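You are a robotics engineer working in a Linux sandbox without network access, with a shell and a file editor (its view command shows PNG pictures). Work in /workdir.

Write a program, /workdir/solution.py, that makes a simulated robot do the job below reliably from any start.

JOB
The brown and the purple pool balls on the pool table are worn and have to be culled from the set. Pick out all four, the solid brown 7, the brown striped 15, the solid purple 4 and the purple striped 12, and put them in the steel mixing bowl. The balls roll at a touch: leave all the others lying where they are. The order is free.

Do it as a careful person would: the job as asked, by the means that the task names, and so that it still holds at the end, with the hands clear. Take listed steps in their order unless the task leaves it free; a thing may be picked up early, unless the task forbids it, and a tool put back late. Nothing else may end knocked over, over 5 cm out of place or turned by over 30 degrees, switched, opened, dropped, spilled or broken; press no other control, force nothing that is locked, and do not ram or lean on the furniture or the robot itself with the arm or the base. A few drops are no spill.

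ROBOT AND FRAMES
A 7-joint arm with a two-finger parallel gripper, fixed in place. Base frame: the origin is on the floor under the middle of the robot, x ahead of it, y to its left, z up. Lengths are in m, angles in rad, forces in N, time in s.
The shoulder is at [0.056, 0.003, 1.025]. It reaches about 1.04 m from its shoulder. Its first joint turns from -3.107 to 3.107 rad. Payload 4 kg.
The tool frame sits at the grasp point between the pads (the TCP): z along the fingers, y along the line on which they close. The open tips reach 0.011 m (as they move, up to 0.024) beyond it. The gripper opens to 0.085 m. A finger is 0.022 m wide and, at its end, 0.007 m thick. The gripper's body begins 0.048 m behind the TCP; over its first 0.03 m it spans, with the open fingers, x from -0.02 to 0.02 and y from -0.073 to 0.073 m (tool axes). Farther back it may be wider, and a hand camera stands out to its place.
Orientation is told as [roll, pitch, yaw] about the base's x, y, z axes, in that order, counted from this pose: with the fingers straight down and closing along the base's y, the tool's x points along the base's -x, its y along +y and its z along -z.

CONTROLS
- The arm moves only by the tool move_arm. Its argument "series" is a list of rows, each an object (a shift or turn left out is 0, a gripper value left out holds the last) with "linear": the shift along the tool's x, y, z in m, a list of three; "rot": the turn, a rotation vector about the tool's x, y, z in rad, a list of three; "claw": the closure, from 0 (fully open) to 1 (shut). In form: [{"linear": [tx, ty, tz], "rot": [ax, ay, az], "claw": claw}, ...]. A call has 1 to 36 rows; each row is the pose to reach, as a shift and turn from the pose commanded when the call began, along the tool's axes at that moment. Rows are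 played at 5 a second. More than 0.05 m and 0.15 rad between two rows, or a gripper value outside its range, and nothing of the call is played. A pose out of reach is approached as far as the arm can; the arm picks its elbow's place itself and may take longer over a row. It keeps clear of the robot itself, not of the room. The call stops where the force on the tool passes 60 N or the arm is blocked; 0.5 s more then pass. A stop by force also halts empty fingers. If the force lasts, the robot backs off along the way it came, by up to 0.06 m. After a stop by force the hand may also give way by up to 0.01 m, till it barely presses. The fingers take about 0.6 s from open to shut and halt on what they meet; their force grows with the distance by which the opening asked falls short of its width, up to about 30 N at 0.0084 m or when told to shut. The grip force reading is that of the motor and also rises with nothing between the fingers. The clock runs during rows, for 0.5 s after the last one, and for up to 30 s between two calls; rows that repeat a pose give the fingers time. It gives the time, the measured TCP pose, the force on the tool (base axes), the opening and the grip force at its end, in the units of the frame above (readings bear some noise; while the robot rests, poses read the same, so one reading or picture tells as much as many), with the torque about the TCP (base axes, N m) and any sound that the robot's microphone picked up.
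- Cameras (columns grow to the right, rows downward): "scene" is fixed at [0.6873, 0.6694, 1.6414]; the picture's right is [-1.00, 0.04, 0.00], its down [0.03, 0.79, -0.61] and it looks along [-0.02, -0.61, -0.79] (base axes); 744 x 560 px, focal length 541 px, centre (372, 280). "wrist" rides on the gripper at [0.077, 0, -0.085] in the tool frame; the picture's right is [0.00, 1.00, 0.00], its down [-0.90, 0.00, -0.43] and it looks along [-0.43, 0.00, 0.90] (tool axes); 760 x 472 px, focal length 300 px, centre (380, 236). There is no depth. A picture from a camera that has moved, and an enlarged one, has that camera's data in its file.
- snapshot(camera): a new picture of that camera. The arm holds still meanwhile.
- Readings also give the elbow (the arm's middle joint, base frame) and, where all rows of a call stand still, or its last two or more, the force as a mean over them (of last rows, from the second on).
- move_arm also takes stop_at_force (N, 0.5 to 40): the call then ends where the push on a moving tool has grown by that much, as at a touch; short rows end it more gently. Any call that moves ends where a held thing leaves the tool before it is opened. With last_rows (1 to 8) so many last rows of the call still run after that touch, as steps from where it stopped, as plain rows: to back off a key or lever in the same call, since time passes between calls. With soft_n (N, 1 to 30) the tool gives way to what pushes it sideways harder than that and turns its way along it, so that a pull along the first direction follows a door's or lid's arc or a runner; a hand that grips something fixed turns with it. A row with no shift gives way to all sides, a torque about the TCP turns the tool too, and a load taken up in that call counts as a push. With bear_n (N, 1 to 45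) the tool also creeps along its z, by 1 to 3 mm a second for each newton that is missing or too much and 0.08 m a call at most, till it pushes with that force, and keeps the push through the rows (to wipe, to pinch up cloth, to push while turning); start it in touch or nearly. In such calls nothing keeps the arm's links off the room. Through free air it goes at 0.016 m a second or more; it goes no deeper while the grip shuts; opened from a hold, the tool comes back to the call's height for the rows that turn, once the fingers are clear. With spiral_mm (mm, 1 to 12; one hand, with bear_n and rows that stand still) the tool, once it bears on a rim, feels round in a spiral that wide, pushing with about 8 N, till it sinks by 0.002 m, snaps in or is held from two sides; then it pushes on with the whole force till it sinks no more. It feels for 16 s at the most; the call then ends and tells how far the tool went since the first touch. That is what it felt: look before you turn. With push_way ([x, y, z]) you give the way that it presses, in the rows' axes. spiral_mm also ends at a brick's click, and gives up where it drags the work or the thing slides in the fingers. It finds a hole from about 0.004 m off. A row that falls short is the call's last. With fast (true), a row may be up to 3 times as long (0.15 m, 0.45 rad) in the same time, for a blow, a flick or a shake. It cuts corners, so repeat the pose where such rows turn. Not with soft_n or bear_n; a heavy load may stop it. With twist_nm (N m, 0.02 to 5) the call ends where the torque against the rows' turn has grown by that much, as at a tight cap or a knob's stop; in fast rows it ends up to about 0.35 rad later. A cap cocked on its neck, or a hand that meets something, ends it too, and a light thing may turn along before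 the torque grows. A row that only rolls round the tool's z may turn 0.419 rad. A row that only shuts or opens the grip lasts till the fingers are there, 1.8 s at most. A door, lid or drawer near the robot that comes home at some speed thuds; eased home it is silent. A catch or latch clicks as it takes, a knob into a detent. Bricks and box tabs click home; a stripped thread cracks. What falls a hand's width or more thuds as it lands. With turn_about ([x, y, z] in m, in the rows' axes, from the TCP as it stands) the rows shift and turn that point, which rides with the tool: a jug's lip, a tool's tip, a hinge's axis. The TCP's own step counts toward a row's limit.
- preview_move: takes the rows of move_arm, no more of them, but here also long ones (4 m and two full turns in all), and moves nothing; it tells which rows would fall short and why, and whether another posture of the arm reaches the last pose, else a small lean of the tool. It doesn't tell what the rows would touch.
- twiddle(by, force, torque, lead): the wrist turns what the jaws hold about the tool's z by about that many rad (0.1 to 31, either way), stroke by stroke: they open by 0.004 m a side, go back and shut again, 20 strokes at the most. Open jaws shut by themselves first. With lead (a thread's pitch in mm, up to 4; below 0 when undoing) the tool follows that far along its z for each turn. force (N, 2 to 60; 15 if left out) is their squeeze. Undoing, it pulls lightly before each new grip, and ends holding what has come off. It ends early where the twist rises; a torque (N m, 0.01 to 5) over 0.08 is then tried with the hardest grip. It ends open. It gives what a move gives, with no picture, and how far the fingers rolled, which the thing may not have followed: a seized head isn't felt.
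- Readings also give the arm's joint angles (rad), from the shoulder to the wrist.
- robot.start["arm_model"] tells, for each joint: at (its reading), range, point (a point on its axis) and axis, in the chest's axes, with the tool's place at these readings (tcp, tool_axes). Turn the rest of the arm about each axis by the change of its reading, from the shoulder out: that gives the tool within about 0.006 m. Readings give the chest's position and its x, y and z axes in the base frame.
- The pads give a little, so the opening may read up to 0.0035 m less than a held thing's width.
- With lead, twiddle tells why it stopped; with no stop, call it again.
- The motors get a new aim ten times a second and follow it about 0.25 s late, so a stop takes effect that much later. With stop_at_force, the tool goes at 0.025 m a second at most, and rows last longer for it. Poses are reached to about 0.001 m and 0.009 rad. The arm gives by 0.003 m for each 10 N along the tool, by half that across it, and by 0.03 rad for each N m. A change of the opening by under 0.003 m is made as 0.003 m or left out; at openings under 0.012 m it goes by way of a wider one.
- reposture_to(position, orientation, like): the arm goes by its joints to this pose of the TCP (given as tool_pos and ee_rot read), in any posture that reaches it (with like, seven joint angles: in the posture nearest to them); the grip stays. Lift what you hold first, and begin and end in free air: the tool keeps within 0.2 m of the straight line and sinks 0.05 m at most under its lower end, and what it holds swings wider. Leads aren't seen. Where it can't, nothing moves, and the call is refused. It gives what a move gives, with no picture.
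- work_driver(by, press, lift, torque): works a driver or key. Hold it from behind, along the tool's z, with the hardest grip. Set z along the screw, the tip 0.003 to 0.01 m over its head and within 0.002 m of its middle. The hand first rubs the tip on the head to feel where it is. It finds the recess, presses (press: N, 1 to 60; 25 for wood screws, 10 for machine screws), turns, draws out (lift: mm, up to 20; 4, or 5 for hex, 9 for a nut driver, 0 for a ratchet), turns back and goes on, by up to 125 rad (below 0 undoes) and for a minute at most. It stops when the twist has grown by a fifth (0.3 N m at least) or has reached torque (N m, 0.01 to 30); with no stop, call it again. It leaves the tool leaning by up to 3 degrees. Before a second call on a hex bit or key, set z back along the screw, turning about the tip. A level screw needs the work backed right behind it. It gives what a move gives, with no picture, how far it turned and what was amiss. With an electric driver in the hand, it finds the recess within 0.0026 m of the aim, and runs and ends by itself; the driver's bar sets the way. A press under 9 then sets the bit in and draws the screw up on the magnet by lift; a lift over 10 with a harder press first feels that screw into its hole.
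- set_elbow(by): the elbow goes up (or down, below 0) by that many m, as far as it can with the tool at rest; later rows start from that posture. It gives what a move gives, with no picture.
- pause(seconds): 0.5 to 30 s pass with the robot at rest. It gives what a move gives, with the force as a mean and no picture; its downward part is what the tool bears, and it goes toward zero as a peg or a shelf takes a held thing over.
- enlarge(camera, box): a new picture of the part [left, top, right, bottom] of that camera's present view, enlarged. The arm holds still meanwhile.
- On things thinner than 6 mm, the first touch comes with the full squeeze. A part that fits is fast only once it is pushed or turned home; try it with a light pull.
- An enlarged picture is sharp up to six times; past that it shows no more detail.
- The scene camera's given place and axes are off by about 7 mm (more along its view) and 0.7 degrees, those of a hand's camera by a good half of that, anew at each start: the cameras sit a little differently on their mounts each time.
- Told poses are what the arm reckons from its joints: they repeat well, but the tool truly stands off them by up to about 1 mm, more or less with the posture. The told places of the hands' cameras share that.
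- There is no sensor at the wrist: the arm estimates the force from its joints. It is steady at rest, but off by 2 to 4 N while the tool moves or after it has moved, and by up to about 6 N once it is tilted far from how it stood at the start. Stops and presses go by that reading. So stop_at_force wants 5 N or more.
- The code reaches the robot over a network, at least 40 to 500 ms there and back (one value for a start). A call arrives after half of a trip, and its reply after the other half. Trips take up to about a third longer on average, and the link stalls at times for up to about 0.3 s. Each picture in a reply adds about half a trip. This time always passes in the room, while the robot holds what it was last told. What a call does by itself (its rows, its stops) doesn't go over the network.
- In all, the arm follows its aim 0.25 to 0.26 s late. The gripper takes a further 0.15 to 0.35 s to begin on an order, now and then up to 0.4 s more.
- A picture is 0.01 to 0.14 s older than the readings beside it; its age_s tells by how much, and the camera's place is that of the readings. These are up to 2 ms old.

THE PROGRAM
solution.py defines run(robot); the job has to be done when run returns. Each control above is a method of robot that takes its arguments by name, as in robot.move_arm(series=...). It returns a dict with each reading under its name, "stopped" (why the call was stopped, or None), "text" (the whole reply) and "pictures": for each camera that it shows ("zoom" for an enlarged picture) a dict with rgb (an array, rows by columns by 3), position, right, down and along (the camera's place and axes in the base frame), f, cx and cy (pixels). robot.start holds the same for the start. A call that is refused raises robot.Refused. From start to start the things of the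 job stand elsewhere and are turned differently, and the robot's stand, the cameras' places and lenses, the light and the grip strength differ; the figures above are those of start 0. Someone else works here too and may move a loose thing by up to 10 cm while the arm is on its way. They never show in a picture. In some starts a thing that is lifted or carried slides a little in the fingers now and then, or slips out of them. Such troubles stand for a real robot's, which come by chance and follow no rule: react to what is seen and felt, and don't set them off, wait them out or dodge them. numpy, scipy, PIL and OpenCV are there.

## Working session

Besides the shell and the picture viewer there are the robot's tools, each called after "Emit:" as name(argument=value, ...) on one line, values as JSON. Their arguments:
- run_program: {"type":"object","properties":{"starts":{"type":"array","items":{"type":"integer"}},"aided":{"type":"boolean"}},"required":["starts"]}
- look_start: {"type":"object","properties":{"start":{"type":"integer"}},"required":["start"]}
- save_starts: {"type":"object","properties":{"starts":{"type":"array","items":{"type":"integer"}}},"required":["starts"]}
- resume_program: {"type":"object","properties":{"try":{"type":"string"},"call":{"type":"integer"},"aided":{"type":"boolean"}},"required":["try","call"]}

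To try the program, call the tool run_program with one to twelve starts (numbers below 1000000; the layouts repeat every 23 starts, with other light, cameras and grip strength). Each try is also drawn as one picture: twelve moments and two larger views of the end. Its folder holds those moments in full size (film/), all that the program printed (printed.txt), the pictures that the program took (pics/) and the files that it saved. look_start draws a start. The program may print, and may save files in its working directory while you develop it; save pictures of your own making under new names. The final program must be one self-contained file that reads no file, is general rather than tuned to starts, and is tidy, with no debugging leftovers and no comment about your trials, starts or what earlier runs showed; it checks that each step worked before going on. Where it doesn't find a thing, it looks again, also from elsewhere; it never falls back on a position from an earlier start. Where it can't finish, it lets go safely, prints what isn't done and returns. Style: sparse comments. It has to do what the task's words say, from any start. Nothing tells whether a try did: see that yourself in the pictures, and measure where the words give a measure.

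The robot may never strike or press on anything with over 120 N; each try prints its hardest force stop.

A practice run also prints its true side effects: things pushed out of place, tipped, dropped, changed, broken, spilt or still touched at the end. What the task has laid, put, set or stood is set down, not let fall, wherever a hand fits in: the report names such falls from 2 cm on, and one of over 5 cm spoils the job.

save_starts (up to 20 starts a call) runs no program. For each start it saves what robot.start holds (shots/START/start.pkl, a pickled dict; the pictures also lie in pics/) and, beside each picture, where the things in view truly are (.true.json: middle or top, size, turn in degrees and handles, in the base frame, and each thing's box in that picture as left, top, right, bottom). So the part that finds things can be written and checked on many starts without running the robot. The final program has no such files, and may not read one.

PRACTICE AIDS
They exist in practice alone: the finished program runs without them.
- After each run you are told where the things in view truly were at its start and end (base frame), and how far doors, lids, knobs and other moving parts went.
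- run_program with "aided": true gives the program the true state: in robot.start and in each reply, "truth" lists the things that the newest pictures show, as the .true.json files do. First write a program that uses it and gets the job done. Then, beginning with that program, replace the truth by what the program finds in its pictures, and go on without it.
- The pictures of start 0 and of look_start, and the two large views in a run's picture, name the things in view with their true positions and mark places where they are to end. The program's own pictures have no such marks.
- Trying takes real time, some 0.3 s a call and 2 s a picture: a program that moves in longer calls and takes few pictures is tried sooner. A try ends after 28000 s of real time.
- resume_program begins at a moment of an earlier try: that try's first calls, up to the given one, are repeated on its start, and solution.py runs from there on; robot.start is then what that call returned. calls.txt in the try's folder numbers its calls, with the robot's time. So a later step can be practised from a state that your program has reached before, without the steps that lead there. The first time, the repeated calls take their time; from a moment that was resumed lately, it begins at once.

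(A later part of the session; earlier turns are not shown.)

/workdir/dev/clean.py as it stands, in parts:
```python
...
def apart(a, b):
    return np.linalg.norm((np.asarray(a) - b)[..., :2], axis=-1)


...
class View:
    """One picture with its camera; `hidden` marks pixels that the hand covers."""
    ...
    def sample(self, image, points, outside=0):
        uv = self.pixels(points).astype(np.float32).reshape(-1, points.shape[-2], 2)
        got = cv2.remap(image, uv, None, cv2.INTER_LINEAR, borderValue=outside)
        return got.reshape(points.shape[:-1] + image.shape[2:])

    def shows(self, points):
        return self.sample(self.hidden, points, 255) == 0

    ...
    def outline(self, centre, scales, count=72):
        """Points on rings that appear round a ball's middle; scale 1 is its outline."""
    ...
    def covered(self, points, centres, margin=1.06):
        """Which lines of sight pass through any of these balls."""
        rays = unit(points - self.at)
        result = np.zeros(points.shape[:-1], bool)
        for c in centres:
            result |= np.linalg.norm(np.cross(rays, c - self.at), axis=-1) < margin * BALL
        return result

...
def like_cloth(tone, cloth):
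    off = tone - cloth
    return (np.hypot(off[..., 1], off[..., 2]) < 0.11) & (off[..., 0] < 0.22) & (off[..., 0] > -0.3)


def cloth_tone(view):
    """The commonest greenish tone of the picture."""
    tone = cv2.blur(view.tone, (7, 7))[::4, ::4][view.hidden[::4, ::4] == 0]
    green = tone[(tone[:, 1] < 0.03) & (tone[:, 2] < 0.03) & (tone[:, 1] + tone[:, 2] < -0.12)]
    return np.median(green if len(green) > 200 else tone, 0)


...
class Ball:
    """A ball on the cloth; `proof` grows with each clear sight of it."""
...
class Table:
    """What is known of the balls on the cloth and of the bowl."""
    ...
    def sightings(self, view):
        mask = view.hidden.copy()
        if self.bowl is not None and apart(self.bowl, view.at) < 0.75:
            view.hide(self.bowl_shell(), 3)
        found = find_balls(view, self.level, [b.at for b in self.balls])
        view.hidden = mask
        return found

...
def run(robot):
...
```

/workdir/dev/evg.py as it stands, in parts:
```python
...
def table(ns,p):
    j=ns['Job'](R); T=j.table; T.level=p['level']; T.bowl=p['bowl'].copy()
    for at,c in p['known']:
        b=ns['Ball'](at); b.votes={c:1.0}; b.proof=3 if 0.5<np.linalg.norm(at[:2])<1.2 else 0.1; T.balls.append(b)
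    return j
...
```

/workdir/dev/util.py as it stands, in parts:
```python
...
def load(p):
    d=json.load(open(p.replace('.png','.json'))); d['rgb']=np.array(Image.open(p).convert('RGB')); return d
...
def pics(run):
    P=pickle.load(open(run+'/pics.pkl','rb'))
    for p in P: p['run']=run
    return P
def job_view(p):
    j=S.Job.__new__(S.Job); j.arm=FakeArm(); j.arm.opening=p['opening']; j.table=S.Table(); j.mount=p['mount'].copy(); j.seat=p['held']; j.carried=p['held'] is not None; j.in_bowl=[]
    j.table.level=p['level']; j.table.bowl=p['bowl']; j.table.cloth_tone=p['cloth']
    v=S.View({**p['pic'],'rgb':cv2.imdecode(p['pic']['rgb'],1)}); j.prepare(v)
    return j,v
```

Emit:
run_program(starts=[120,121,122,123,124,125,126,127,128,129,130,131], aided=true)

```text
start 120: the program ran to its end; ended at 273 s after 97 calls; force stops 0; side effects: none; picture: runs/014_start120/film.png
truly, at the start (base frame, m): pool ball middle [0.7, 0.013, 0.799], turned -70.0 degrees; mixing bowl top [0.775, 0.421, 0.774], turned 77.0 degrees; pool ball middle [0.765, -0.21, 0.799], turned -165.0 degrees; pool ball middle [0.958, -0.009, 0.799], turned 67.0 degrees; pool ball middle [0.989, 0.044, 0.799], turned -50.0 degrees
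truly, at the end (base frame, m): pool ball middle [0.734, 0.433, 0.803], turned -64.0 degrees; mixing bowl top [0.775, 0.421, 0.774], turned 77.0 degrees; pool ball middle [0.761, 0.381, 0.803], turned -91.0 degrees; pool ball middle [0.783, 0.463, 0.803], turned 111.0 degrees; pool ball middle [0.809, 0.412, 0.803], turned -67.0 degrees; steel mixing bowl middle [0.775, 0.421, 0.832], turned 77.0 degrees
FAULT 0 {'n': 0, 'at': 1} [0.051566   0.01931541 0.        ] /workdir/runs/014_start120
Setback: the ball is not where it was.
Done: both brown and both purple balls are in the bowl.

start 121: the program ran to its end; ended at 270 s after 94 calls; force stops 0; side effects: none; picture: runs/014_start121/film.png
truly, at the start (base frame, m): pool ball middle [0.634, -0.033, 0.799], turned -134.0 degrees; mixing bowl top [0.587, 0.262, 0.774], turned 169.0 degrees; pool ball middle [0.688, -0.223, 0.799], turned -176.0 degrees; pool ball middle [0.908, -0.059, 0.799], turned 67.0 degrees; pool ball middle [0.939, -0.006, 0.799], turned -50.0 degrees; steel mixing bowl middle [0.587, 0.262, 0.832], turned 169.0 degrees
truly, at the end (base frame, m): pool ball middle [0.545, 0.272, 0.803], turned -141.0 degrees; mixing bowl top [0.587, 0.262, 0.774], turned 169.0 degrees; pool ball middle [0.572, 0.221, 0.803], turned -93.0 degrees; pool ball middle [0.625, 0.243, 0.803], turned 79.0 degrees; pool ball middle [0.598, 0.293, 0.803], turned 8.0 degrees; steel mixing bowl middle [0.587, 0.262, 0.832], turned 169.0 degrees
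FAULT 1 {'n': 0, 'at': 1} [-0.02643861  0.08545939  0.        ] /workdir/runs/014_start121
Done: both brown and both purple balls are in the bowl.

start 122: the program ran to its end; ended at 318 s after 99 calls; force stops 0; side effects: none; picture: runs/014_start122/film.png
truly, at the start (base frame, m): pool ball middle [0.474, 0.422, 0.799], turned 59.0 degrees; mixing bowl top [0.172, 0.605, 0.774], turned 15.0 degrees; pool ball middle [0.697, 0.398, 0.799], turned -38.0 degrees; pool ball middle [0.684, 0.601, 0.799], turned 112.0 degrees; pool ball middle [0.668, 0.66, 0.799], turned -5.0 degrees
truly, at the end (base frame, m): pool ball middle [0.134, 0.584, 0.803], turned 56.0 degrees; mixing bowl top [0.172, 0.605, 0.774], turned 15.0 degrees; pool ball middle [0.189, 0.565, 0.803], turned 51.0 degrees; pool ball middle [0.147, 0.64, 0.803], turned -179.0 degrees; pool ball middle [0.203, 0.626, 0.803], turned -19.0 degrees; steel mixing bowl middle [0.172, 0.605, 0.832], turned 15.0 degrees
FAULT 2 {'n': 0, 'at': 3} [0.028257   0.05592137 0.        ] /workdir/runs/014_start122
Setback: the bowl may have been moved.
Done: both brown and both purple balls are in the bowl.

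start 123: the program ran to its end; ended at 302 s after 108 calls; force stops 0; side effects: none; picture: runs/014_start123/film.png
truly, at the start (base frame, m): pool ball middle [0.623, -0.113, 0.799], turned -63.0 degrees; mixing bowl top [0.569, 0.147, 0.774], turned -42.0 degrees; pool ball middle [0.809, -0.266, 0.799], turned -101.0 degrees; pool ball middle [0.908, -0.109, 0.799], turned 67.0 degrees; pool ball middle [0.939, -0.056, 0.799], turned -50.0 degrees
truly, at the end (base frame, m): pool ball middle [0.532, 0.169, 0.803], turned -73.0 degrees; mixing bowl top [0.569, 0.147, 0.774], turned -42.0 degrees; pool ball middle [0.543, 0.113, 0.803], turned -24.0 degrees; pool ball middle [0.587, 0.186, 0.803], turned 127.0 degrees; pool ball middle [0.598, 0.13, 0.803], turned -79.0 degrees; steel mixing bowl middle [0.569, 0.147, 0.832], turned -42.0 degrees
FAULT 3 {'n': 0, 'at': 1} [0.05021037 0.01764813 0.        ] /workdir/runs/014_start123
let fall at [ 0.6 -0.1  0.8]
Done: both brown and both purple balls are in the bowl.

start 124: the program ran to its end; ended at 295 s after 110 calls; force stops 0; side effects: none; picture: runs/014_start124/film.png
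truly, at the start (base frame, m): pool ball middle [0.753, 0.013, 0.799], turned 115.0 degrees; mixing bowl top [0.731, 0.393, 0.774], turned -100.0 degrees; pool ball middle [0.843, -0.225, 0.799], turned -19.0 degrees; pool ball middle [1.008, -0.009, 0.799], turned 67.0 degrees; pool ball middle [1.039, 0.044, 0.799], turned -50.0 degrees
truly, at the end (base frame, m): pool ball middle [0.69, 0.407, 0.803], turned 107.0 degrees; mixing bowl top [0.731, 0.393, 0.774], turned -100.0 degrees; pool ball middle [0.716, 0.355, 0.803], turned 68.0 degrees; pool ball middle [0.74, 0.435, 0.803], turned 112.0 degrees; pool ball middle [0.768, 0.384, 0.803], turned -67.0 degrees; steel mixing bowl middle [0.731, 0.393, 0.832], turned -100.0 degrees
FAULT 4 {'n': 0, 'at': 3} [ 0.02168769 -0.09572202  0.        ] /workdir/runs/014_start124
let fall at [0.8 0.2 0.9]
Setback: the brown ball slipped out of the fingers.
Done: both brown and both purple balls are in the bowl.

start 125: the program ran to its end; ended at 309 s after 108 calls; force stops 0; side effects: none; picture: runs/014_start125/film.png
truly, at the start (base frame, m): pool ball middle [0.713, -0.014, 0.799], turned -28.0 degrees; mixing bowl top [0.748, 0.384, 0.774], turned -179.0 degrees; pool ball middle [0.848, -0.17, 0.799], turned -50.0 degrees; pool ball middle [0.908, -0.009, 0.799], turned 67.0 degrees; pool ball middle [0.939, 0.044, 0.799], turned -50.0 degrees
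truly, at the end (base frame, m): pool ball middle [0.772, 0.415, 0.803], turned -174.0 degrees; mixing bowl top [0.755, 0.385, 0.774], turned -171.0 degrees; pool ball middle [0.716, 0.403, 0.803], turned 18.0 degrees; pool ball middle [0.732, 0.348, 0.803], turned 134.0 degrees; pool ball middle [0.789, 0.36, 0.803], turned -95.0 degrees; steel mixing bowl middle [0.755, 0.385, 0.832], turned -171.0 degrees
FAULT 5 {'n': 0, 'at': 2} [-0.06335519  0.0026289   0.        ] /workdir/runs/014_start125
let fall at [0.7 0.3 1. ]
Setback: the purple ball slipped out of the fingers.
Done: both brown and both purple balls are in the bowl.

start 126: the program ran to its end; ended at 307 s after 97 calls; force stops 0; side effects: none; picture: runs/014_start126/film.png
truly, at the start (base frame, m): pool ball middle [0.726, -0.08, 0.799], turned -8.0 degrees; mixing bowl top [0.837, 0.286, 0.774], turned 66.0 degrees; pool ball middle [0.865, -0.272, 0.799], turned -129.0 degrees; pool ball middle [0.958, -0.109, 0.799], turned 67.0 degrees; pool ball middle [0.989, -0.056, 0.799], turned -50.0 degrees
truly, at the end (base frame, m): pool ball middle [0.802, 0.311, 0.803], turned -14.0 degrees; mixing bowl top [0.837, 0.286, 0.774], turned 66.0 degrees; pool ball middle [0.815, 0.254, 0.803], turned -48.0 degrees; pool ball middle [0.876, 0.269, 0.803], turned 59.0 degrees; pool ball middle [0.858, 0.323, 0.803], turned 15.0 degrees; steel mixing bowl middle [0.837, 0.286, 0.832], turned 66.0 degrees
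FAULT 0 {'n': 0, 'at': 1} [ 0.04100902 -0.01585611  0.        ] /workdir/runs/014_start126
Setback: the ball is not where it was.
Done: both brown and both purple balls are in the bowl.

start 127: the program ran to its end; ended at 277 s after 94 calls; force stops 0; side effects: none; picture: runs/014_start127/film.png
truly, at the start (base frame, m): pool ball middle [0.694, 0.095, 0.799], turned -169.0 degrees; mixing bowl top [0.651, 0.468, 0.774], turned -83.0 degrees; pool ball middle [0.83, -0.057, 0.799], turned 30.0 degrees; pool ball middle [0.908, 0.091, 0.799], turned 67.0 degrees; pool ball middle [0.939, 0.144, 0.799], turned -50.0 degrees
truly, at the end (base frame, m): pool ball middle [0.609, 0.474, 0.803], turned -177.0 degrees; mixing bowl top [0.651, 0.468, 0.774], turned -83.0 degrees; pool ball middle [0.647, 0.426, 0.803], turned 113.0 degrees; pool ball middle [0.654, 0.509, 0.803], turned 107.0 degrees; pool ball middle [0.693, 0.467, 0.803], turned -65.0 degrees; steel mixing bowl middle [0.651, 0.468, 0.832], turned -83.0 degrees
FAULT 1 {'n': 0, 'at': 2} [0.014581  0.0560959 0.       ] /workdir/runs/014_start127
Done: both brown and both purple balls are in the bowl.

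start 128: the program ran to its end; ended at 264 s after 99 calls; force stops 0; side effects: none; picture: runs/014_start128/film.png
truly, at the start (base frame, m): pool ball middle [0.589, 0.434, 0.799], turned 3.0 degrees; mixing bowl top [0.331, 0.726, 0.774], turned -37.0 degrees; pool ball middle [0.821, 0.403, 0.799], turned -81.0 degrees; pool ball middle [0.79, 0.636, 0.799], turned 112.0 degrees; pool ball middle [0.774, 0.695, 0.799], turned -5.0 degrees
truly, at the end (base frame, m): pool ball middle [0.292, 0.711, 0.803], turned -8.0 degrees; mixing bowl top [0.331, 0.726, 0.774], turned -37.0 degrees; pool ball middle [0.35, 0.689, 0.803], turned -2.0 degrees; pool ball middle [0.313, 0.765, 0.803], turned 155.0 degrees; pool ball middle [0.367, 0.748, 0.803], turned -23.0 degrees; steel mixing bowl middle [0.331, 0.726, 0.832], turned -37.0 degrees
FAULT 2 {'n': 0, 'at': 3} [-0.06498609  0.01160424  0.        ] /workdir/runs/014_start128
Setback: the bowl may have been moved.
Done: both brown and both purple balls are in the bowl.

start 129: the program ran to its end; ended at 301 s after 108 calls; force stops 0; side effects: none; picture: runs/014_start129/film.png
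truly, at the start (base frame, m): pool ball middle [0.72, 0.017, 0.799], turned -158.0 degrees; mixing bowl top [0.672, 0.285, 0.774], turned -64.0 degrees; pool ball middle [0.825, -0.096, 0.799], turned 163.0 degrees; pool ball middle [1.008, -0.009, 0.799], turned 67.0 degrees; pool ball middle [1.039, 0.044, 0.799], turned -50.0 degrees
truly, at the end (base frame, m): pool ball middle [0.691, 0.317, 0.803], turned -93.0 degrees; mixing bowl top [0.672, 0.285, 0.774], turned -64.0 degrees; pool ball middle [0.635, 0.306, 0.803], turned 178.0 degrees; pool ball middle [0.65, 0.248, 0.803], turned 136.0 degrees; pool ball middle [0.706, 0.261, 0.803], turned -86.0 degrees; steel mixing bowl middle [0.672, 0.285, 0.832], turned -64.0 degrees
FAULT 3 {'n': 0, 'at': 2} [0.00954873 0.09340084 0.        ] /workdir/runs/014_start129
let fall at [ 0.8 -0.1  0.8]
Done: both brown and both purple balls are in the bowl.

start 130: the program ran to its end; ended at 280 s after 108 calls; force stops 0; side effects: none; picture: runs/014_start130/film.png
truly, at the start (base frame, m): pool ball middle [0.397, -0.586, 0.799], turned 140.0 degrees; mixing bowl top [0.692, -0.262, 0.774], turned -49.0 degrees; pool ball middle [0.378, -0.75, 0.799], turned 28.0 degrees; pool ball middle [0.565, -0.79, 0.799], turned 22.0 degrees; pool ball middle [0.624, -0.774, 0.799], turned -95.0 degrees; steel mixing bowl middle [0.692, -0.262, 0.832], turned -49.0 degrees
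truly, at the end (base frame, m): pool ball middle [0.677, -0.221, 0.803], turned 156.0 degrees; mixing bowl top [0.692, -0.262, 0.774], turned -49.0 degrees; pool ball middle [0.653, -0.273, 0.803], turned 111.0 degrees; pool ball middle [0.73, -0.243, 0.803], turned 81.0 degrees; pool ball middle [0.708, -0.296, 0.803], turned -103.0 degrees; steel mixing bowl middle [0.692, -0.262, 0.832], turned -49.0 degrees
FAULT 4 {'n': 0, 'at': 3} [0.05148841 0.02746678 0.        ] /workdir/runs/014_start130
let fall at [ 0.5 -0.6  0.9]
Setback: the brown ball slipped out of the fingers.
Done: both brown and both purple balls are in the bowl.

start 131: the program ran to its end; ended at 388 s after 128 calls; force stops 0; side effects: pool ball was dropped, not set down; pool ball was let fall 15 cm into its place; picture: runs/014_start131/film.png
truly, at the start (base frame, m): pool ball middle [0.749, -0.036, 0.799], turned -60.0 degrees; mixing bowl top [0.627, 0.269, 0.774], turned 148.0 degrees; pool ball middle [0.85, -0.166, 0.799], turned 98.0 degrees; pool ball middle [0.958, -0.009, 0.799], turned 67.0 degrees; pool ball middle [0.989, 0.044, 0.799], turned -50.0 degrees
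truly, at the end (base frame, m): pool ball middle [0.59, 0.27, 0.803], turned -33.0 degrees; mixing bowl top [0.633, 0.27, 0.774], turned 155.0 degrees; pool ball middle [0.671, 0.272, 0.803], turned -57.0 degrees; pool ball middle [0.629, 0.228, 0.803], turned 144.0 degrees; pool ball middle [0.63, 0.313, 0.803], turned 47.0 degrees; steel mixing bowl middle [0.633, 0.27, 0.832], turned 155.0 degrees
FAULT 5 {'n': 0, 'at': 2} [-0.05797562 -0.0425934   0.        ] /workdir/runs/014_start131
let fall at [0.6 0.2 1. ]
Setback: the purple ball slipped out of the fingers.
Setback: it found no way there; nothing moved.
Done: both brown and both purple balls are in the bowl.
```

```bash
cd /workdir; grep -v "find_seat" runs/014_start131/trace.txt | cut -c1-240 | sed -n 8,70p; echo; grep -v "find_seat" runs/014_start125/trace.txt | cut -c1-240 | sed -n 10,40p
```

```text
[ 18  61.8] plan_release spot [-39.5  14.2  35.6] ang [10. 16. 17.] cpu 0.9
[ 23  78.2] choose purple [ 849.7 -166.8] firm True room 9.8 seat [1.5 0.  1.7] ang [-11.  15.   1.] exit [ 0.  0. 50.] cpu 1.1
[ 25  84.8] look n 3/15 bias [-0.2 -1.2  0.2] at [ 838.3 -163.9  856.8] moved [] cpu 0.8
[ 27  89.3] look n 2/15 bias [ 0.1 -1.2 -0.1] at [ 847.9 -166.5  800.1] moved [] cpu 0.5
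[ 29  97.8] take held [ 1.2 -0.   2.4] err [-0.4 -0.   0.6] w 0.0567 q [-0.188, 1.34, 0.183, 0.298, -0.195, 1.243, 0.045] cpu 1.4
[ 32 105.2] look_into_bowl bowl [626.5 267.6] [('bro', [-28.0, 13.0, 33.0])] cpu 0.6
[ 32 105.2] plan_release spot [ -8.3 -41.8  35.6] ang [ 44.  10. -30.] cpu 0.7
[ 34 110.0] move_arm STOP None ['heard: thud'] [0.5813, 0.2271, 0.9672] 0.0635
[ 35 111.9] move the held thing left the tool [-36.3   1.3  13.2] cpu 0.0
[ 36 113.1] TROUBLE in put_in_bowl the purple ball slipped out of the fingers
[ 41 121.3] look n 10/14 bias [-0.1 -1.  -0.8] at [444.4 196.4 999.6] moved [] cpu 1.0
[ 43 124.7] look n 13/14 bias [-0.5 -0.7 -0.7] at [509.4 201.  999.5] moved [] cpu 1.2
[ 45 130.7] look n 13/14 bias [-0.2 -1.  -1.5] at [884.4 -58.7 997.9] moved [] cpu 0.9
[ 47 145.8] move fell short [ 9.7 -4.9  4. ] cpu 0.0
[ 48 147.5] move fell short [ -1.9  -0.6 -28.5] cpu 0.0
[ 52 157.6] move fell short [-446.   277.5    7.4] cpu 0.0
[ 54 164.7] reposture_to
[ 56 166.4] look n 10/14 bias [ 0.7 -0.9 -1. ] at [445.  196.  999.7] moved [] cpu 1.2
[ 58 169.9] look n 12/14 bias [-0.2 -0.7 -1.1] at [ 509.2  200.7 1000.1] moved [] cpu 1.2
[ 60 176.0] look n 13/14 bias [-0.2 -0.5 -1.6] at [ 882.6  -59.2 1000.1] moved [] cpu 1.1
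[ 62 180.9] look n 15/15 bias [ 0.8 -0.7 -2.7] at [ 694.9   12.2 1186.4] moved [('plain', 7.3)] cpu 0.9
[ 64 185.8] look n 14/16 bias [ 0.9 -0.3 -1.5] at [ 611.9  313.  1187.8] moved [('plain', 7.3)] cpu 1.1
[ 66 190.7] look n 1/17 bias [ 0.1 -1.2 -0.9] at [ 392.4  538.7 1186.9] moved [('plain', 7.3)] cpu 0.7
[ 68 198.9] look n 16/20 bias [ 0.2 -0.8 -2.1] at [ 618.9 -294.9 1190.4] moved [('plain', 7.3)] cpu 1.2
[ 70 203.9] look n 1/21 bias [ 0.1 -1.  -1.2] at [ 410.9 -526.7 1188.8] moved [('plain', 7.3)] cpu 0.6
[ 72 211.5] look_into_bowl bowl [632.8 268.6] [('bro', [-43.0, 5.0, 33.0]), ('pur', [28.0, 4.0, 33.0])] cpu 0.9
[ 72 211.5] search done cpu 10.1
[ 72 211.5] choose brown [958.4  -9.6] firm False room 9.8 seat [-4.   0.  12.9] ang [  8.  35. -27.] exit [-86.6  50.    4. ] cpu 11.5
[ 74 229.5] look n 13/21 bias [ 0.1 -0.5 -0.7] at [933.2 -11.8 871.7] moved [('plain', 2.2), ('plain', 7.3)] cpu 0.6
[ 76 234.3] look n 8/21 bias [-0.1 -0.7 -0.7] at [953.   -8.9 810.5] moved [('plain', 7.3)] cpu 0.9
[ 78 243.3] take held [-3.2 -0.  13.2] err [ 0.7 -0.   0.3] w 0.0573 q [-0.131, 1.361, -0.485, 0.433, 0.429, 0.782, 0.576] cpu 1.6
[ 84 251.6] look n 10/22 bias [ 0.2 -0.7 -0.9] at [845.3  38.6 841.4] moved [('plain', 7.3)] cpu 0.8
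[ 84 251.6] choose brown [872.5  39.8] firm True room 9.7 seat [1.7 0.  1.7] ang [ 3. 16. -0.] exit [ 0.  0. 50.] cpu 4.5
[ 86 260.4] look n 4/22 bias [ 0.3 -0.7 -0.3] at [860.   39.1 857.7] moved [('plain', 7.3)] cpu 0.9
[ 88 265.1] look n 3/22 bias [ 0.2 -1.1 -0.2] at [870.7  39.5 799.8] moved [('plain', 7.3)] cpu 0.5
[ 90 273.6] take held [ 1.1 -0.   2.5] err [-0.6 -0.   0.7] w 0.0567 q [0.016, 1.356, -0.286, 0.291, 0.3, 1.216, -0.052] cpu 1.5
[ 93 280.2] look_into_bowl bowl [633.  268.7] [('bro', [-43.0, 5.0, 33.0]), ('pur', [28.0, 4.0, 33.0])] cpu 0.9
[ 93 280.2] plan_release spot [ -8.5 -41.9  35.6] ang [ 50.   0. -30.] cpu 0.9
[ 98 297.3] choose purple [989.2  43.3] firm False room 6.7 seat [-7.3  0.  16. ] ang [ 30.  47. -39.] exit [-99.9   5.2   4. ] cpu 10.4
[100 312.2] look n 10/21 bias [ 0.  -0.8 -0.9] at [957.5  29.6 877.1] moved [('plain', 7.3)] cpu 0.7
[102 317.3] look n 9/21 bias [ 0.  -0.5 -0.7] at [980.4  43.7 813.6] moved [('plain', 7.3)] cpu 1.0
[104 326.4] take held [-7.5 -0.  16. ] err [-0.2 -0.   0. ] w 0.0573 q [-0.175, 1.501, -0.841, 0.278, 0.346, 0.766, 1.407] cpu 1.8
[110 334.7] look n 11/21 bias [-1.  -0.4 -0.4] at [858.1  37.1 838.7] moved [('plain', 7.3)] cpu 0.8
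[110 334.7] choose purple [892.3  46.5] firm True room 9.4 seat [1.5 0.  1.7] ang [ 3. 20. -0.] exit [ 0.  0. 50.] cpu 3.4
[112 343.1] look n 5/21 bias [ 0.1 -0.7 -0.3] at [879.4  45.4 858.2] moved [('plain', 7.3)] cpu 0.7
[114 347.8] look n 4/21 bias [ 0.2 -1.  -0. ] at [890.2  46.1 799.7] moved [('plain', 2.0), ('plain', 7.3)] cpu 0.7
[116 356.6] take held [ 1.5 -0.   2.4] err [ 0.  -0.   0.6] w 0.0567 q [0.038, 1.365, -0.131, 0.279, 0.136, 1.148, -0.016] cpu 1.4
[119 364.1] look_into_bowl bowl [633.1 268.7] [('bro', [-43.0, 6.0, 33.0]), ('bro', [-8.0, -42.0, 33.0]), ('pur', [28.0, 4.0, 33.0])] cpu 1.0
[119 364.1] plan_release spot [-5.8 50.6 44.1] ang [ 52.   4. -43.] cpu 1.0
[126 385.1] look_into_bowl bowl [632.9 268.7] [('pur', [-3.0, 43.0, 33.0]), ('bro', [-5.0, -42.0, 33.0]), ('bro', [-43.0, 0.0, 33.0]), ('pur', [38.0, 2.0, 33.0])] cpu 0.6

[ 25  81.1] look n 5/14 bias [-0.9  0.6 -0.6] at [ 835.7 -167.7  857.7] moved [] cpu 0.6
[ 27  85.5] look n 2/14 bias [-0.8  0.7 -0.2] at [ 845.3 -168.5  799.8] moved [] cpu 0.4
[ 29  89.1] take held [1.4 0.  2.1] err [-0.2  0.   0.4] w 0.0567 q [-0.182, 1.349, 0.283, 0.279, -0.29, 1.265, 0.054] cpu 1.2
[ 32  96.5] look_into_bowl bowl [746.  384.2] [('bro', [-39.0, 14.0, 33.0])] cpu 0.8
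[ 32  96.5] plan_release spot [-11.4 -40.4  35.6] ang [ 50.  11. -21.] cpu 0.7
[ 34 101.3] move_arm STOP None ['heard: thud'] [0.6919, 0.3384, 0.9677] 0.0635
[ 35 103.2] move the held thing left the tool [-32.    0.1  17.2] cpu 0.0
[ 36 104.3] TROUBLE in put_in_bowl the purple ball slipped out of the fingers
[ 41 115.4] look n 0/13 bias [-0.8  0.9 -1.5] at [ 409.7 -437.5  999.3] moved [] cpu 0.7
[ 43 121.5] look n 14/14 bias [-0.6  0.4 -2.2] at [ 694.8   -6.1 1187.3] moved [] cpu 1.1
[ 45 126.3] look n 14/15 bias [-0.2  1.1 -1.6] at [ 619.   299.8 1189.9] moved [] cpu 1.1
[ 47 131.2] look n 2/17 bias [-0.7  0.8 -1.2] at [ 406.6  529.9 1188.5] moved [] cpu 1.0
[ 49 139.7] look n 14/18 bias [-0.8  1.1 -2.4] at [ 612.7 -308.5 1185.8] moved [] cpu 0.9
[ 51 144.4] look n 2/20 bias [-0.8  0.6 -1.4] at [ 397.2 -535.6 1189.2] moved [] cpu 1.1
[ 53 153.5] look_into_bowl bowl [752.7 385.2] [('bro', [36.0, 25.0, 33.0]), ('pur', [-37.0, 18.0, 33.0])] cpu 1.0
[ 53 153.5] search done cpu 7.8
[ 53 153.5] choose brown [907.8  -8.4] firm False room 9.7 seat [-3.7  0.  13. ] ang [  5.  34. -29.] exit [-86.6  50.    4. ] cpu 12.4
[ 55 172.0] look n 12/20 bias [-0.8  0.7 -0.6] at [883.   -8.6 870.1] moved [] cpu 0.9
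[ 57 176.9] look n 8/20 bias [-0.7  0.7 -0.5] at [903.7  -7.5 811.5] moved [] cpu 0.9
[ 59 181.5] take held [-4.  -0.  13.1] err [-0.4 -0.   0.1] w 0.0573 q [-0.082, 1.161, -0.129, 0.826, 0.054, 0.572, 0.63] cpu 1.9
[ 65 189.7] look n 9/20 bias [-1.5  0.9 -0.2] at [795.6  40.9 843.4] moved [] cpu 0.8
[ 65 189.7] choose brown [821.  41.] firm True room 9.9 seat [2.  0.  1.7] ang [ 3. 14. -0.] exit [ 0.  0. 50.] cpu 4.0
[ 67 197.9] look n 3/20 bias [-1.   0.8  0. ] at [810.5  40.7 857.7] moved [] cpu 0.7
[ 69 202.3] look n 3/20 bias [-0.9  1.   0.3] at [817.9  40.6 800.3] moved [] cpu 0.6
[ 71 207.0] take held [ 2.7 -0.   2.7] err [ 0.7 -0.   1. ] w 0.0567 q [0.082, 1.148, 0.098, 0.735, -0.101, 1.012, 0.042] cpu 1.4
[ 74 213.4] look_into_bowl bowl [753.  385.1] [('bro', [35.0, 25.0, 33.0]), ('pur', [-37.0, 18.0, 33.0])] cpu 0.9
[ 74 213.4] plan_release spot [-11.3 -39.7  35.6] ang [ 32.  11. -35.] cpu 1.0
[ 79 229.7] choose purple [938.5  44.5] firm False room 7.0 seat [-7.   0.  15.7] ang [ 32.  46. -38.] exit [-99.9   5.2   4. ] cpu 11.6
[ 81 246.0] look n 10/19 bias [-0.5  0.8 -0.6] at [907.9  30.2 874.8] moved [] cpu 0.8
[ 83 251.1] look n 8/19 bias [-1.   0.9 -0.2] at [929.9  44.3 813.9] moved [] cpu 0.7
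[ 85 255.3] take held [-7.5 -0.  16.2] err [-0.5 -0.   0.5] w 0.0573 q [-0.255, 1.299, -0.487, 0.731, -0.178, 0.552, 1.609] cpu 1.6
```

View /workdir/runs/014_start131/film.png

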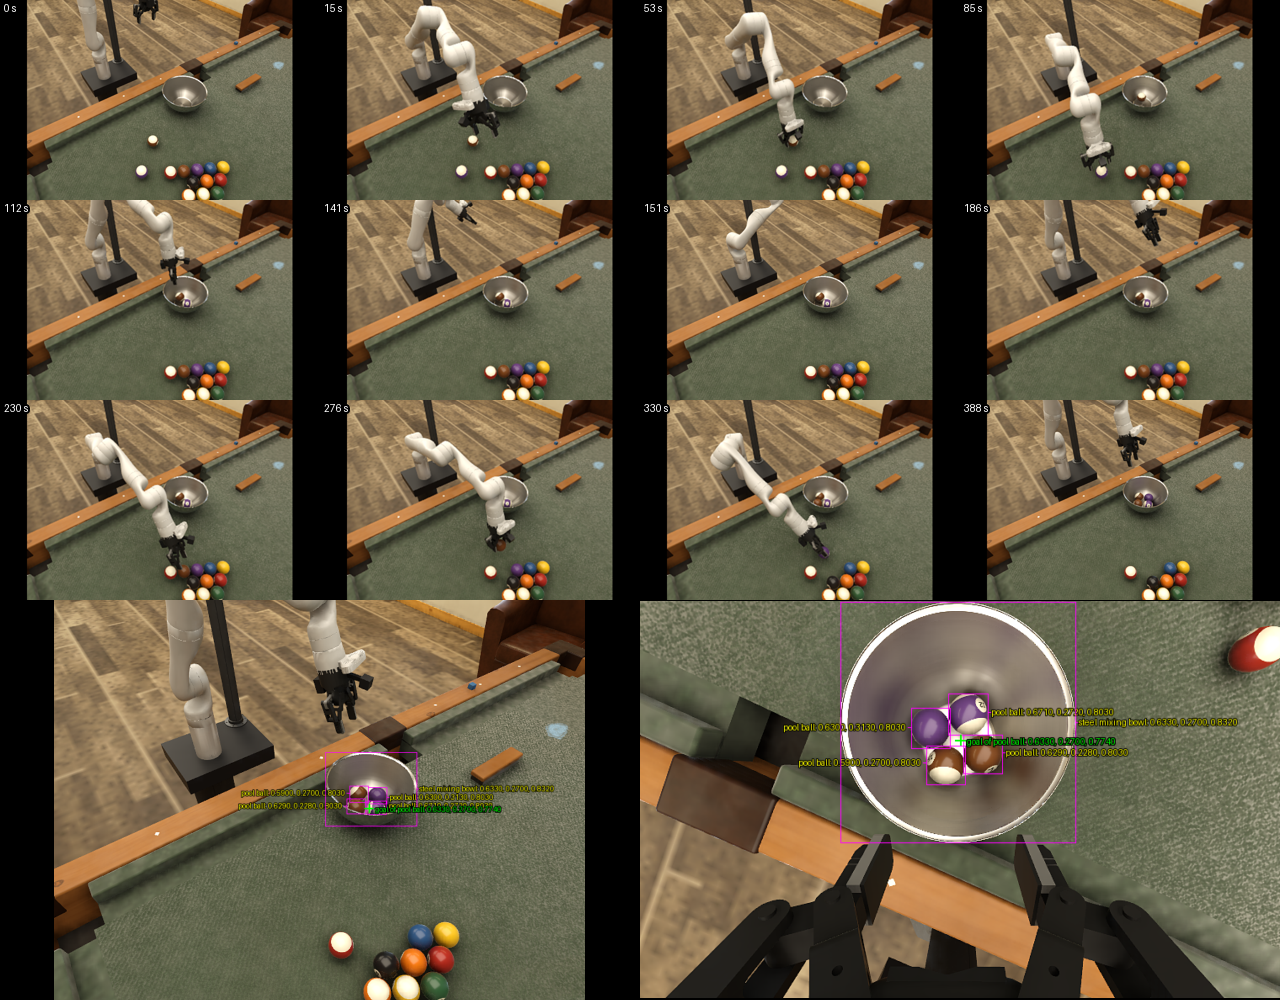

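```bash
cd /workdir/dev; cat ev.py; ls ../runs/014_start131/pics | head -50 | tr '\n' ' '; cat util.py | head -60
```

```text
from util import *
from collections import Counter, defaultdict
from multiprocessing import Pool
def one(run):
    P=pics(run); out=[]; ghosts=[]
    if not P[0]['truth']: return out,ghosts
    mount=P[4]['mount'] if len(P)>4 else P[-1]['mount']
    T0=[t for t in P[0]['truth'] if t['name']=='pool ball']
    ids={}; ref=T0[3]['yaw'] if len(T0)>3 else 0
    for p in P:
        if p['by'] in('look_into_bowl','put_in_bowl'): continue
        p['mount']=mount; p['level']=P[4]['level']; 
        if p['bowl'] is None: p['bowl']=P[4]['bowl']
        j,v=job_view(p)
        T=[t for t in p['truth'] if t['name']=='pool ball' and abs(t['centre'][2]-.799)<.0015]
        if p is P[0]: T=T+[t for t in P[2]['truth'] if t['name']=='pool ball' and all(S.apart(t['centre'],u['centre'])>0.01 for u in T)]
        C=np.array([t['centre'] for t in T]).reshape(-1,3)
        j.table.balls=[]
        for at,c in p['known']:
            b=S.Ball.__new__(S.Ball); b.at=at; j.table.balls.append(b)
        F=j.table.sightings(v)
        used=set()
        for t,c in zip(T,C):
            rim=v.outline(c,[1.0])[:,0]
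            near=[o for o in C if np.linalg.norm(o-v.at)<np.linalg.norm(c-v.at)-1e-6]
            vis=(v.shows(rim[None])[0]&~v.covered(rim,near)).mean()
            m=[s for s in F if S.apart(s.at,c)<0.012+0.02*np.linalg.norm(c-v.at)]
            used|={id(s) for s in m}
            k=next((i for i,t0 in enumerate(T0[:4]) if S.apart(t0['centre'],c)<0.003),None)
            key=('brs','pus','br','pu')[k] if k is not None else int(round((t['yaw']-ref)%360/4))
            out.append((run,p['call'],key,vis,np.linalg.norm(c-v.at),(m[0].colour,m[0].certainty,m[0].quality,m[0].support,m[0].at-c) if m else None))
        ghosts+=[(run[-12:],p['call'],s.at[:2].round(3).tolist(),s.colour,round(float(s.quality),2),round(float(s.support),2)) for s in F if id(s) not in used]
    return out,ghosts
if __name__=='__main__':
    runs=sorted(r for a in sys.argv[1:] for r in glob.glob('/workdir/runs/'+a))
    with Pool(2) as pool: R=pool.map(one,runs)
    O=[o for r in R for o in r[0]]; G=[g for r in R for g in r[1]]
    pickle.dump((O,G),open('ev.pkl','wb'))
    D=defaultdict(list)
    for o in O: D[o[2]].append(o)
    for k,l in sorted(D.items(),key=lambda kv:-len(kv[1])):
        if len(l)<12: continue
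        w=[o for o in l if o[3]>0.7 and o[4]<0.7]
        cnt=Counter(o[5][0] for o in l if o[5]); mx={c:round(float(max(o[5][1] for o in l if o[5] and o[5][0]==c)),2) for c in cnt}
        print(k,len(l),'missed well-visible',sum(o[5] is None for o in w),'/',len(w),dict(cnt),mx)
    print(len(G),'ghosts'); 
    for g in sorted(G,key=lambda g:-g[4])[:25]: print(g)
    print('missed',[(o[0][-10:],o[1],o[2],round(o[3],2)) for o in O if o[5] is None and o[3]>0.7 and o[4]<0.7])
    q=np.array([(o[5][2],np.linalg.norm(o[5][4][:2])) for o in O if o[5]]); print('n',len(q),'err mm',np.percentile(q[:,1],[50,90,99,100])*1000)
000_scene.json 000_scene.png 000_wrist.json 000_wrist.png 001_scene.json 001_scene.png 004_wrist.json 004_wrist.png 007_wrist.json 007_wrist.png 010_wrist.json 010_wrist.png 012_wrist.json 012_wrist.png 015_wrist.json 015_wrist.png 017_wrist.json 017_wrist.png 024_wrist.json 024_wrist.png 026_wrist.json 026_wrist.png 033_wrist.json 033_wrist.png 035_wrist.json 035_wrist.png 042_wrist.json 042_wrist.png 050_scene.json 050_scene.png 052_wrist.json 052_wrist.png 055_wrist.json 055_wrist.png 057_wrist.json 057_wrist.png 066_scene.json 066_scene.png 072_wrist.json 072_wrist.png 074_wrist.json 074_wrist.png 077_wrist.json 077_wrist.png 079_wrist.json 079_wrist.png 082_wrist.json 082_wrist.png 084_wrist.json 084_wrist.png import sys, json, glob, pickle, os
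sys.path.insert(0,'/workdir/dev')
import numpy as np, cv2
from PIL import Image
import clean as S
np.set_printoptions(precision=3, suppress=True, linewidth=200)
def load(p):
    d=json.load(open(p.replace('.png','.json'))); d['rgb']=np.array(Image.open(p).convert('RGB')); return d
class FakeArm: opening=0.0853
def bearings(pics):
    j=S.Job.__new__(S.Job); j.arm=FakeArm(); j.table=S.Table(); j.mount=np.zeros(6); j.carried=None; j.in_bowl=[]
    views=[S.View(p) for p in pics]
    for v in views: j.prepare(v)
    j.fit_pads(views[:1]); j.table.spot_bowl(views[0]); j.table.absorb(views[0], j.table.sightings(views[0]))
    for v in views: j.prepare(v)
    for _ in range(2): j.fit_pads(views); j.adjust(views)
    j.fit_pads(views); j.table.spot_bowl(views[0])
    return j,views
def draw(v,found,scale=1):
    im=v.rgb.astype(np.uint8).copy(); im[v.hidden>0]//=2
    if scale!=1: im=cv2.resize(im,None,fx=scale,fy=scale,interpolation=cv2.INTER_CUBIC)
    for s in found:
        p=(v.pixels(v.outline(s.at,[1.0])[:,0])+.5)*scale-.5
        cv2.polylines(im,[np.round(p).astype(np.int32)],True,(0,255,255),1)
        cv2.putText(im,f"{s.colour[:3]} {s.quality:.2f}",tuple(int(x) for x in p.mean(0)-[25,0]),0,0.4,(255,0,255),1)
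    return im
def pics(run):
    P=pickle.load(open(run+'/pics.pkl','rb'))
    for p in P: p['run']=run
    return P
def job_view(p):
    j=S.Job.__new__(S.Job); j.arm=FakeArm(); j.arm.opening=p['opening']; j.table=S.Table(); j.mount=p['mount'].copy(); j.seat=p['held']; j.carried=p['held'] is not None; j.in_bowl=[]
    j.table.level=p['level']; j.table.bowl=p['bowl']; j.table.cloth_tone=p['cloth']
    v=S.View({**p['pic'],'rgb':cv2.imdecode(p['pic']['rgb'],1)}); j.prepare(v)
    return j,v
```

```bash
cd /workdir/dev; cat > evc.py <<'E'
from util import *
from multiprocessing import Pool
def share(v,s,F,cloth):
    spots=v.outline(s.at,[1.4,1.9,2.5],36)
    free=v.shows(spots)&~v.covered(spots,[o.at for o in F if o is not s],1.1)
    tone=v.sample(cv2.blur(v.tone,(5,5)),spots)[free]
    return (S.like_cloth(tone,cloth).mean() if free.sum() else -1), free.mean()
def one(run):
    P=pics(run); out=[]
    if not P[0]['truth']: return out
    allT=np.array([t['centre'] for p in P for t in p['truth'] if t['name']=='pool ball'])
    for p in P[4:]:
        if p['by']!='look': continue
        j,v=job_view(p); j.table.balls=[]
        for at,c in p['known']:
            b=S.Ball.__new__(S.Ball); b.at=at; j.table.balls.append(b)
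        F=j.table.sightings(v)
        for s in F:
            out.append((run[-12:],p['call'],bool(S.apart(allT,s.at).min()<0.02),s.colour,round(s.quality,2),s.at[:2].round(2).tolist(),*np.round(share(v,s,F,j.table.cloth_tone),2),np.round(share(v,s,F,S.cloth_tone(v))[0],2)))
    for f in glob.glob(run+'/pics/*_scene.png'):
        if '000_' in f: continue
        v=S.View(load(f)); t=S.Table(); t.level=P[4]['level']; t.bowl=P[4]['bowl']; F=t.sightings(v)
        for s in F:
            out.append((run[-12:],'scene'+f[-13:-10],bool(S.apart(allT,s.at).min()<0.04),s.colour,round(s.quality,2),s.at[:2].round(2).tolist(),*np.round(share(v,s,F,S.cloth_tone(v)),2),round(s.support,2)))
    return out
if __name__=='__main__':
    runs=sorted(r for a in sys.argv[1:] for r in glob.glob('/workdir/runs/'+a))
    with Pool(2) as pool: O=sum(pool.map(one,runs),[])
    pickle.dump(O,open('evc.pkl','wb'))
    for sc in (False,True):
        L=[o for o in O if isinstance(o[1],str)==sc]
        T=[o for o in L if o[2]]; print('scene',sc,len(T),'true: share pct',np.percentile([o[6] for o in T],[0,0.5,2,10,50]))
        for o in sorted(T,key=lambda o:o[6])[:12]: print('  T',*o)
        G=[o for o in L if not o[2]]; print(len(G),'ghosts; wanted colours:')
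        for o in sorted(G,key=lambda o:-o[6]):
            if o[3] in('brown','purple') : print('  G',*o)
E
OMP_NUM_THREADS=1 python3 evc.py '014*' '013*'
```

```text
scene False 2096 true: share pct [-1.     0.     0.109  0.62   0.96 ]
  T 013_start102 41 True orange 0.46 [1.0, 0.04] -1.0 0.0 -1
  T 013_start104 41 True orange 0.51 [1.0, 0.15] -1.0 0.0 -1
  T 013_start110 41 True orange 0.6 [0.82, 0.6] -1.0 0.0 -1
  T /013_start21 41 True orange 0.54 [1.0, -0.06] -1.0 0.0 -1
  T 014_start123 57 True orange 0.49 [1.0, -0.06] -1.0 0.0 -1
  T 013_start102 39 True orange 0.92 [1.0, 0.04] 0.0 0.06 0.0
  T 013_start102 41 True yellow 0.39 [1.03, -0.01] 0.0 0.06 0.0
  T 013_start103 41 True orange 0.68 [1.05, -0.05] 0.0 0.02 0.0
  T 013_start104 39 True orange 0.93 [1.0, 0.15] 0.0 0.14 0.0
  T 013_start108 41 True orange 0.62 [1.05, 0.04] 0.0 0.02 0.0
  T 013_start110 39 True green 0.33 [0.86, 0.64] 0.0 0.07 0.0
  T /013_start21 39 True green 0.33 [1.06, -0.06] 0.0 0.07 0.0
39 ghosts; wanted colours:
  G 014_start131 62 False brown 0.36 [0.45, -0.53] 0.39 0.47 0.39
  G 014_start131 68 False brown 0.42 [0.38, -0.54] 0.0 0.63 0.0
scene True 397 true: share pct [-1.    -1.     0.     0.584  0.99 ]
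  T 013_start103 scene001 True yellow 0.65 [1.09, -0.11] -1.0 0.0 1.0
  T 014_start125 scene001 True orange 1.0 [0.99, 0.03] -1.0 0.0 1.0
  T 014_start125 scene001 True green 0.4 [1.05, 0.03] -1.0 0.0 1.0
  T 014_start125 scene050 True orange 1.0 [0.99, 0.03] -1.0 0.0 1.0
  T 014_start125 scene050 True green 0.4 [1.05, 0.03] -1.0 0.0 1.0
  T 014_start129 scene001 True orange 0.62 [1.1, 0.03] -1.0 0.0 1.0
  T 014_start131 scene066 True yellow 0.67 [1.08, -0.02] -1.0 0.0 0.96
  T 013_start102 scene001 True orange 0.72 [1.0, 0.03] 0.0 0.01 0.95
  T 013_start104 scene001 True orange 0.61 [1.01, 0.14] 0.0 0.01 0.96
  T /013_start21 scene001 True orange 1.0 [1.0, -0.06] 0.0 0.01 1.0
  T 014_start121 scene001 True orange 0.74 [1.01, -0.02] 0.0 0.01 0.98
  T 014_start123 scene001 True orange 0.68 [1.0, -0.07] 0.0 0.02 0.96
100 ghosts; wanted colours:
  G /013_start21 scene001 False brown 0.39 [0.69, 0.55] 0.91 0.6 0.58
  G 014_start131 scene050 False brown 0.61 [0.75, 0.64] 0.8 1.0 0.61
  G 014_start131 scene066 False brown 0.6 [0.75, 0.64] 0.8 1.0 0.6
  G 014_start131 scene001 False brown 0.58 [0.75, 0.64] 0.79 1.0 0.58
  G 013_start107 scene001 False brown 0.33 [-0.11, -0.82] 0.75 0.51 0.62
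  G 013_start101 scene001 False brown 0.57 [0.79, 0.84] 0.74 0.94 0.57
  G 013_start110 scene001 False brown 0.6 [0.13, 0.56] 0.61 1.0 0.6
  G 013_start107 scene001 False brown 0.58 [0.89, -0.17] 0.54 1.0 0.58
  G 013_start102 scene001 False brown 0.57 [0.51, -0.54] 0.51 0.93 0.57
  G 014_start125 scene001 False brown 0.58 [0.51, -0.56] 0.51 0.9 0.58
  G 014_start125 scene001 False brown 0.61 [0.46, -0.51] 0.49 0.9 0.61
  G 014_start125 scene050 False brown 0.64 [0.51, -0.56] 0.47 0.94 0.64
  G 014_start130 scene080 False brown 0.54 [-0.08, -0.82] 0.44 1.0 0.54
  G 013_start101 scene001 False brown 0.61 [0.28, 1.39] 0.0 1.0 0.61
  G 013_start103 scene001 False brown 0.69 [-0.94, 0.83] 0.0 0.74 0.69
  G 013_start103 scene001 False brown 0.69 [-0.56, 0.76] 0.0 0.87 0.69
  G 013_start103 scene001 False brown 0.67 [-0.53, 0.67] 0.0 0.78 0.67
  G 013_start103 scene001 False brown 0.57 [0.29, 0.79] 0.0 1.0 0.57
  G 013_start105 scene001 False brown 0.58 [-0.21, -0.15] 0.0 0.81 0.58
  G 014_start124 scene001 False brown 0.5 [-0.66, -0.49] 0.0 0.53 0.92
  G 014_start126 scene001 False brown 0.81 [-0.73, 0.73] 0.0 0.91 0.81
  G 014_start126 scene001 False brown 0.68 [-0.29, 0.38] 0.0 0.85 0.68
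  G 014_start131 scene001 False brown 0.36 [-0.92, 0.87] 0.0 0.45 0.68
  G 014_start131 scene050 False brown 0.61 [-0.54, 0.89] 0.0 1.0 0.61
  G 014_start131 scene066 False brown 0.56 [-0.69, 0.77] 0.0 1.0 0.56
```

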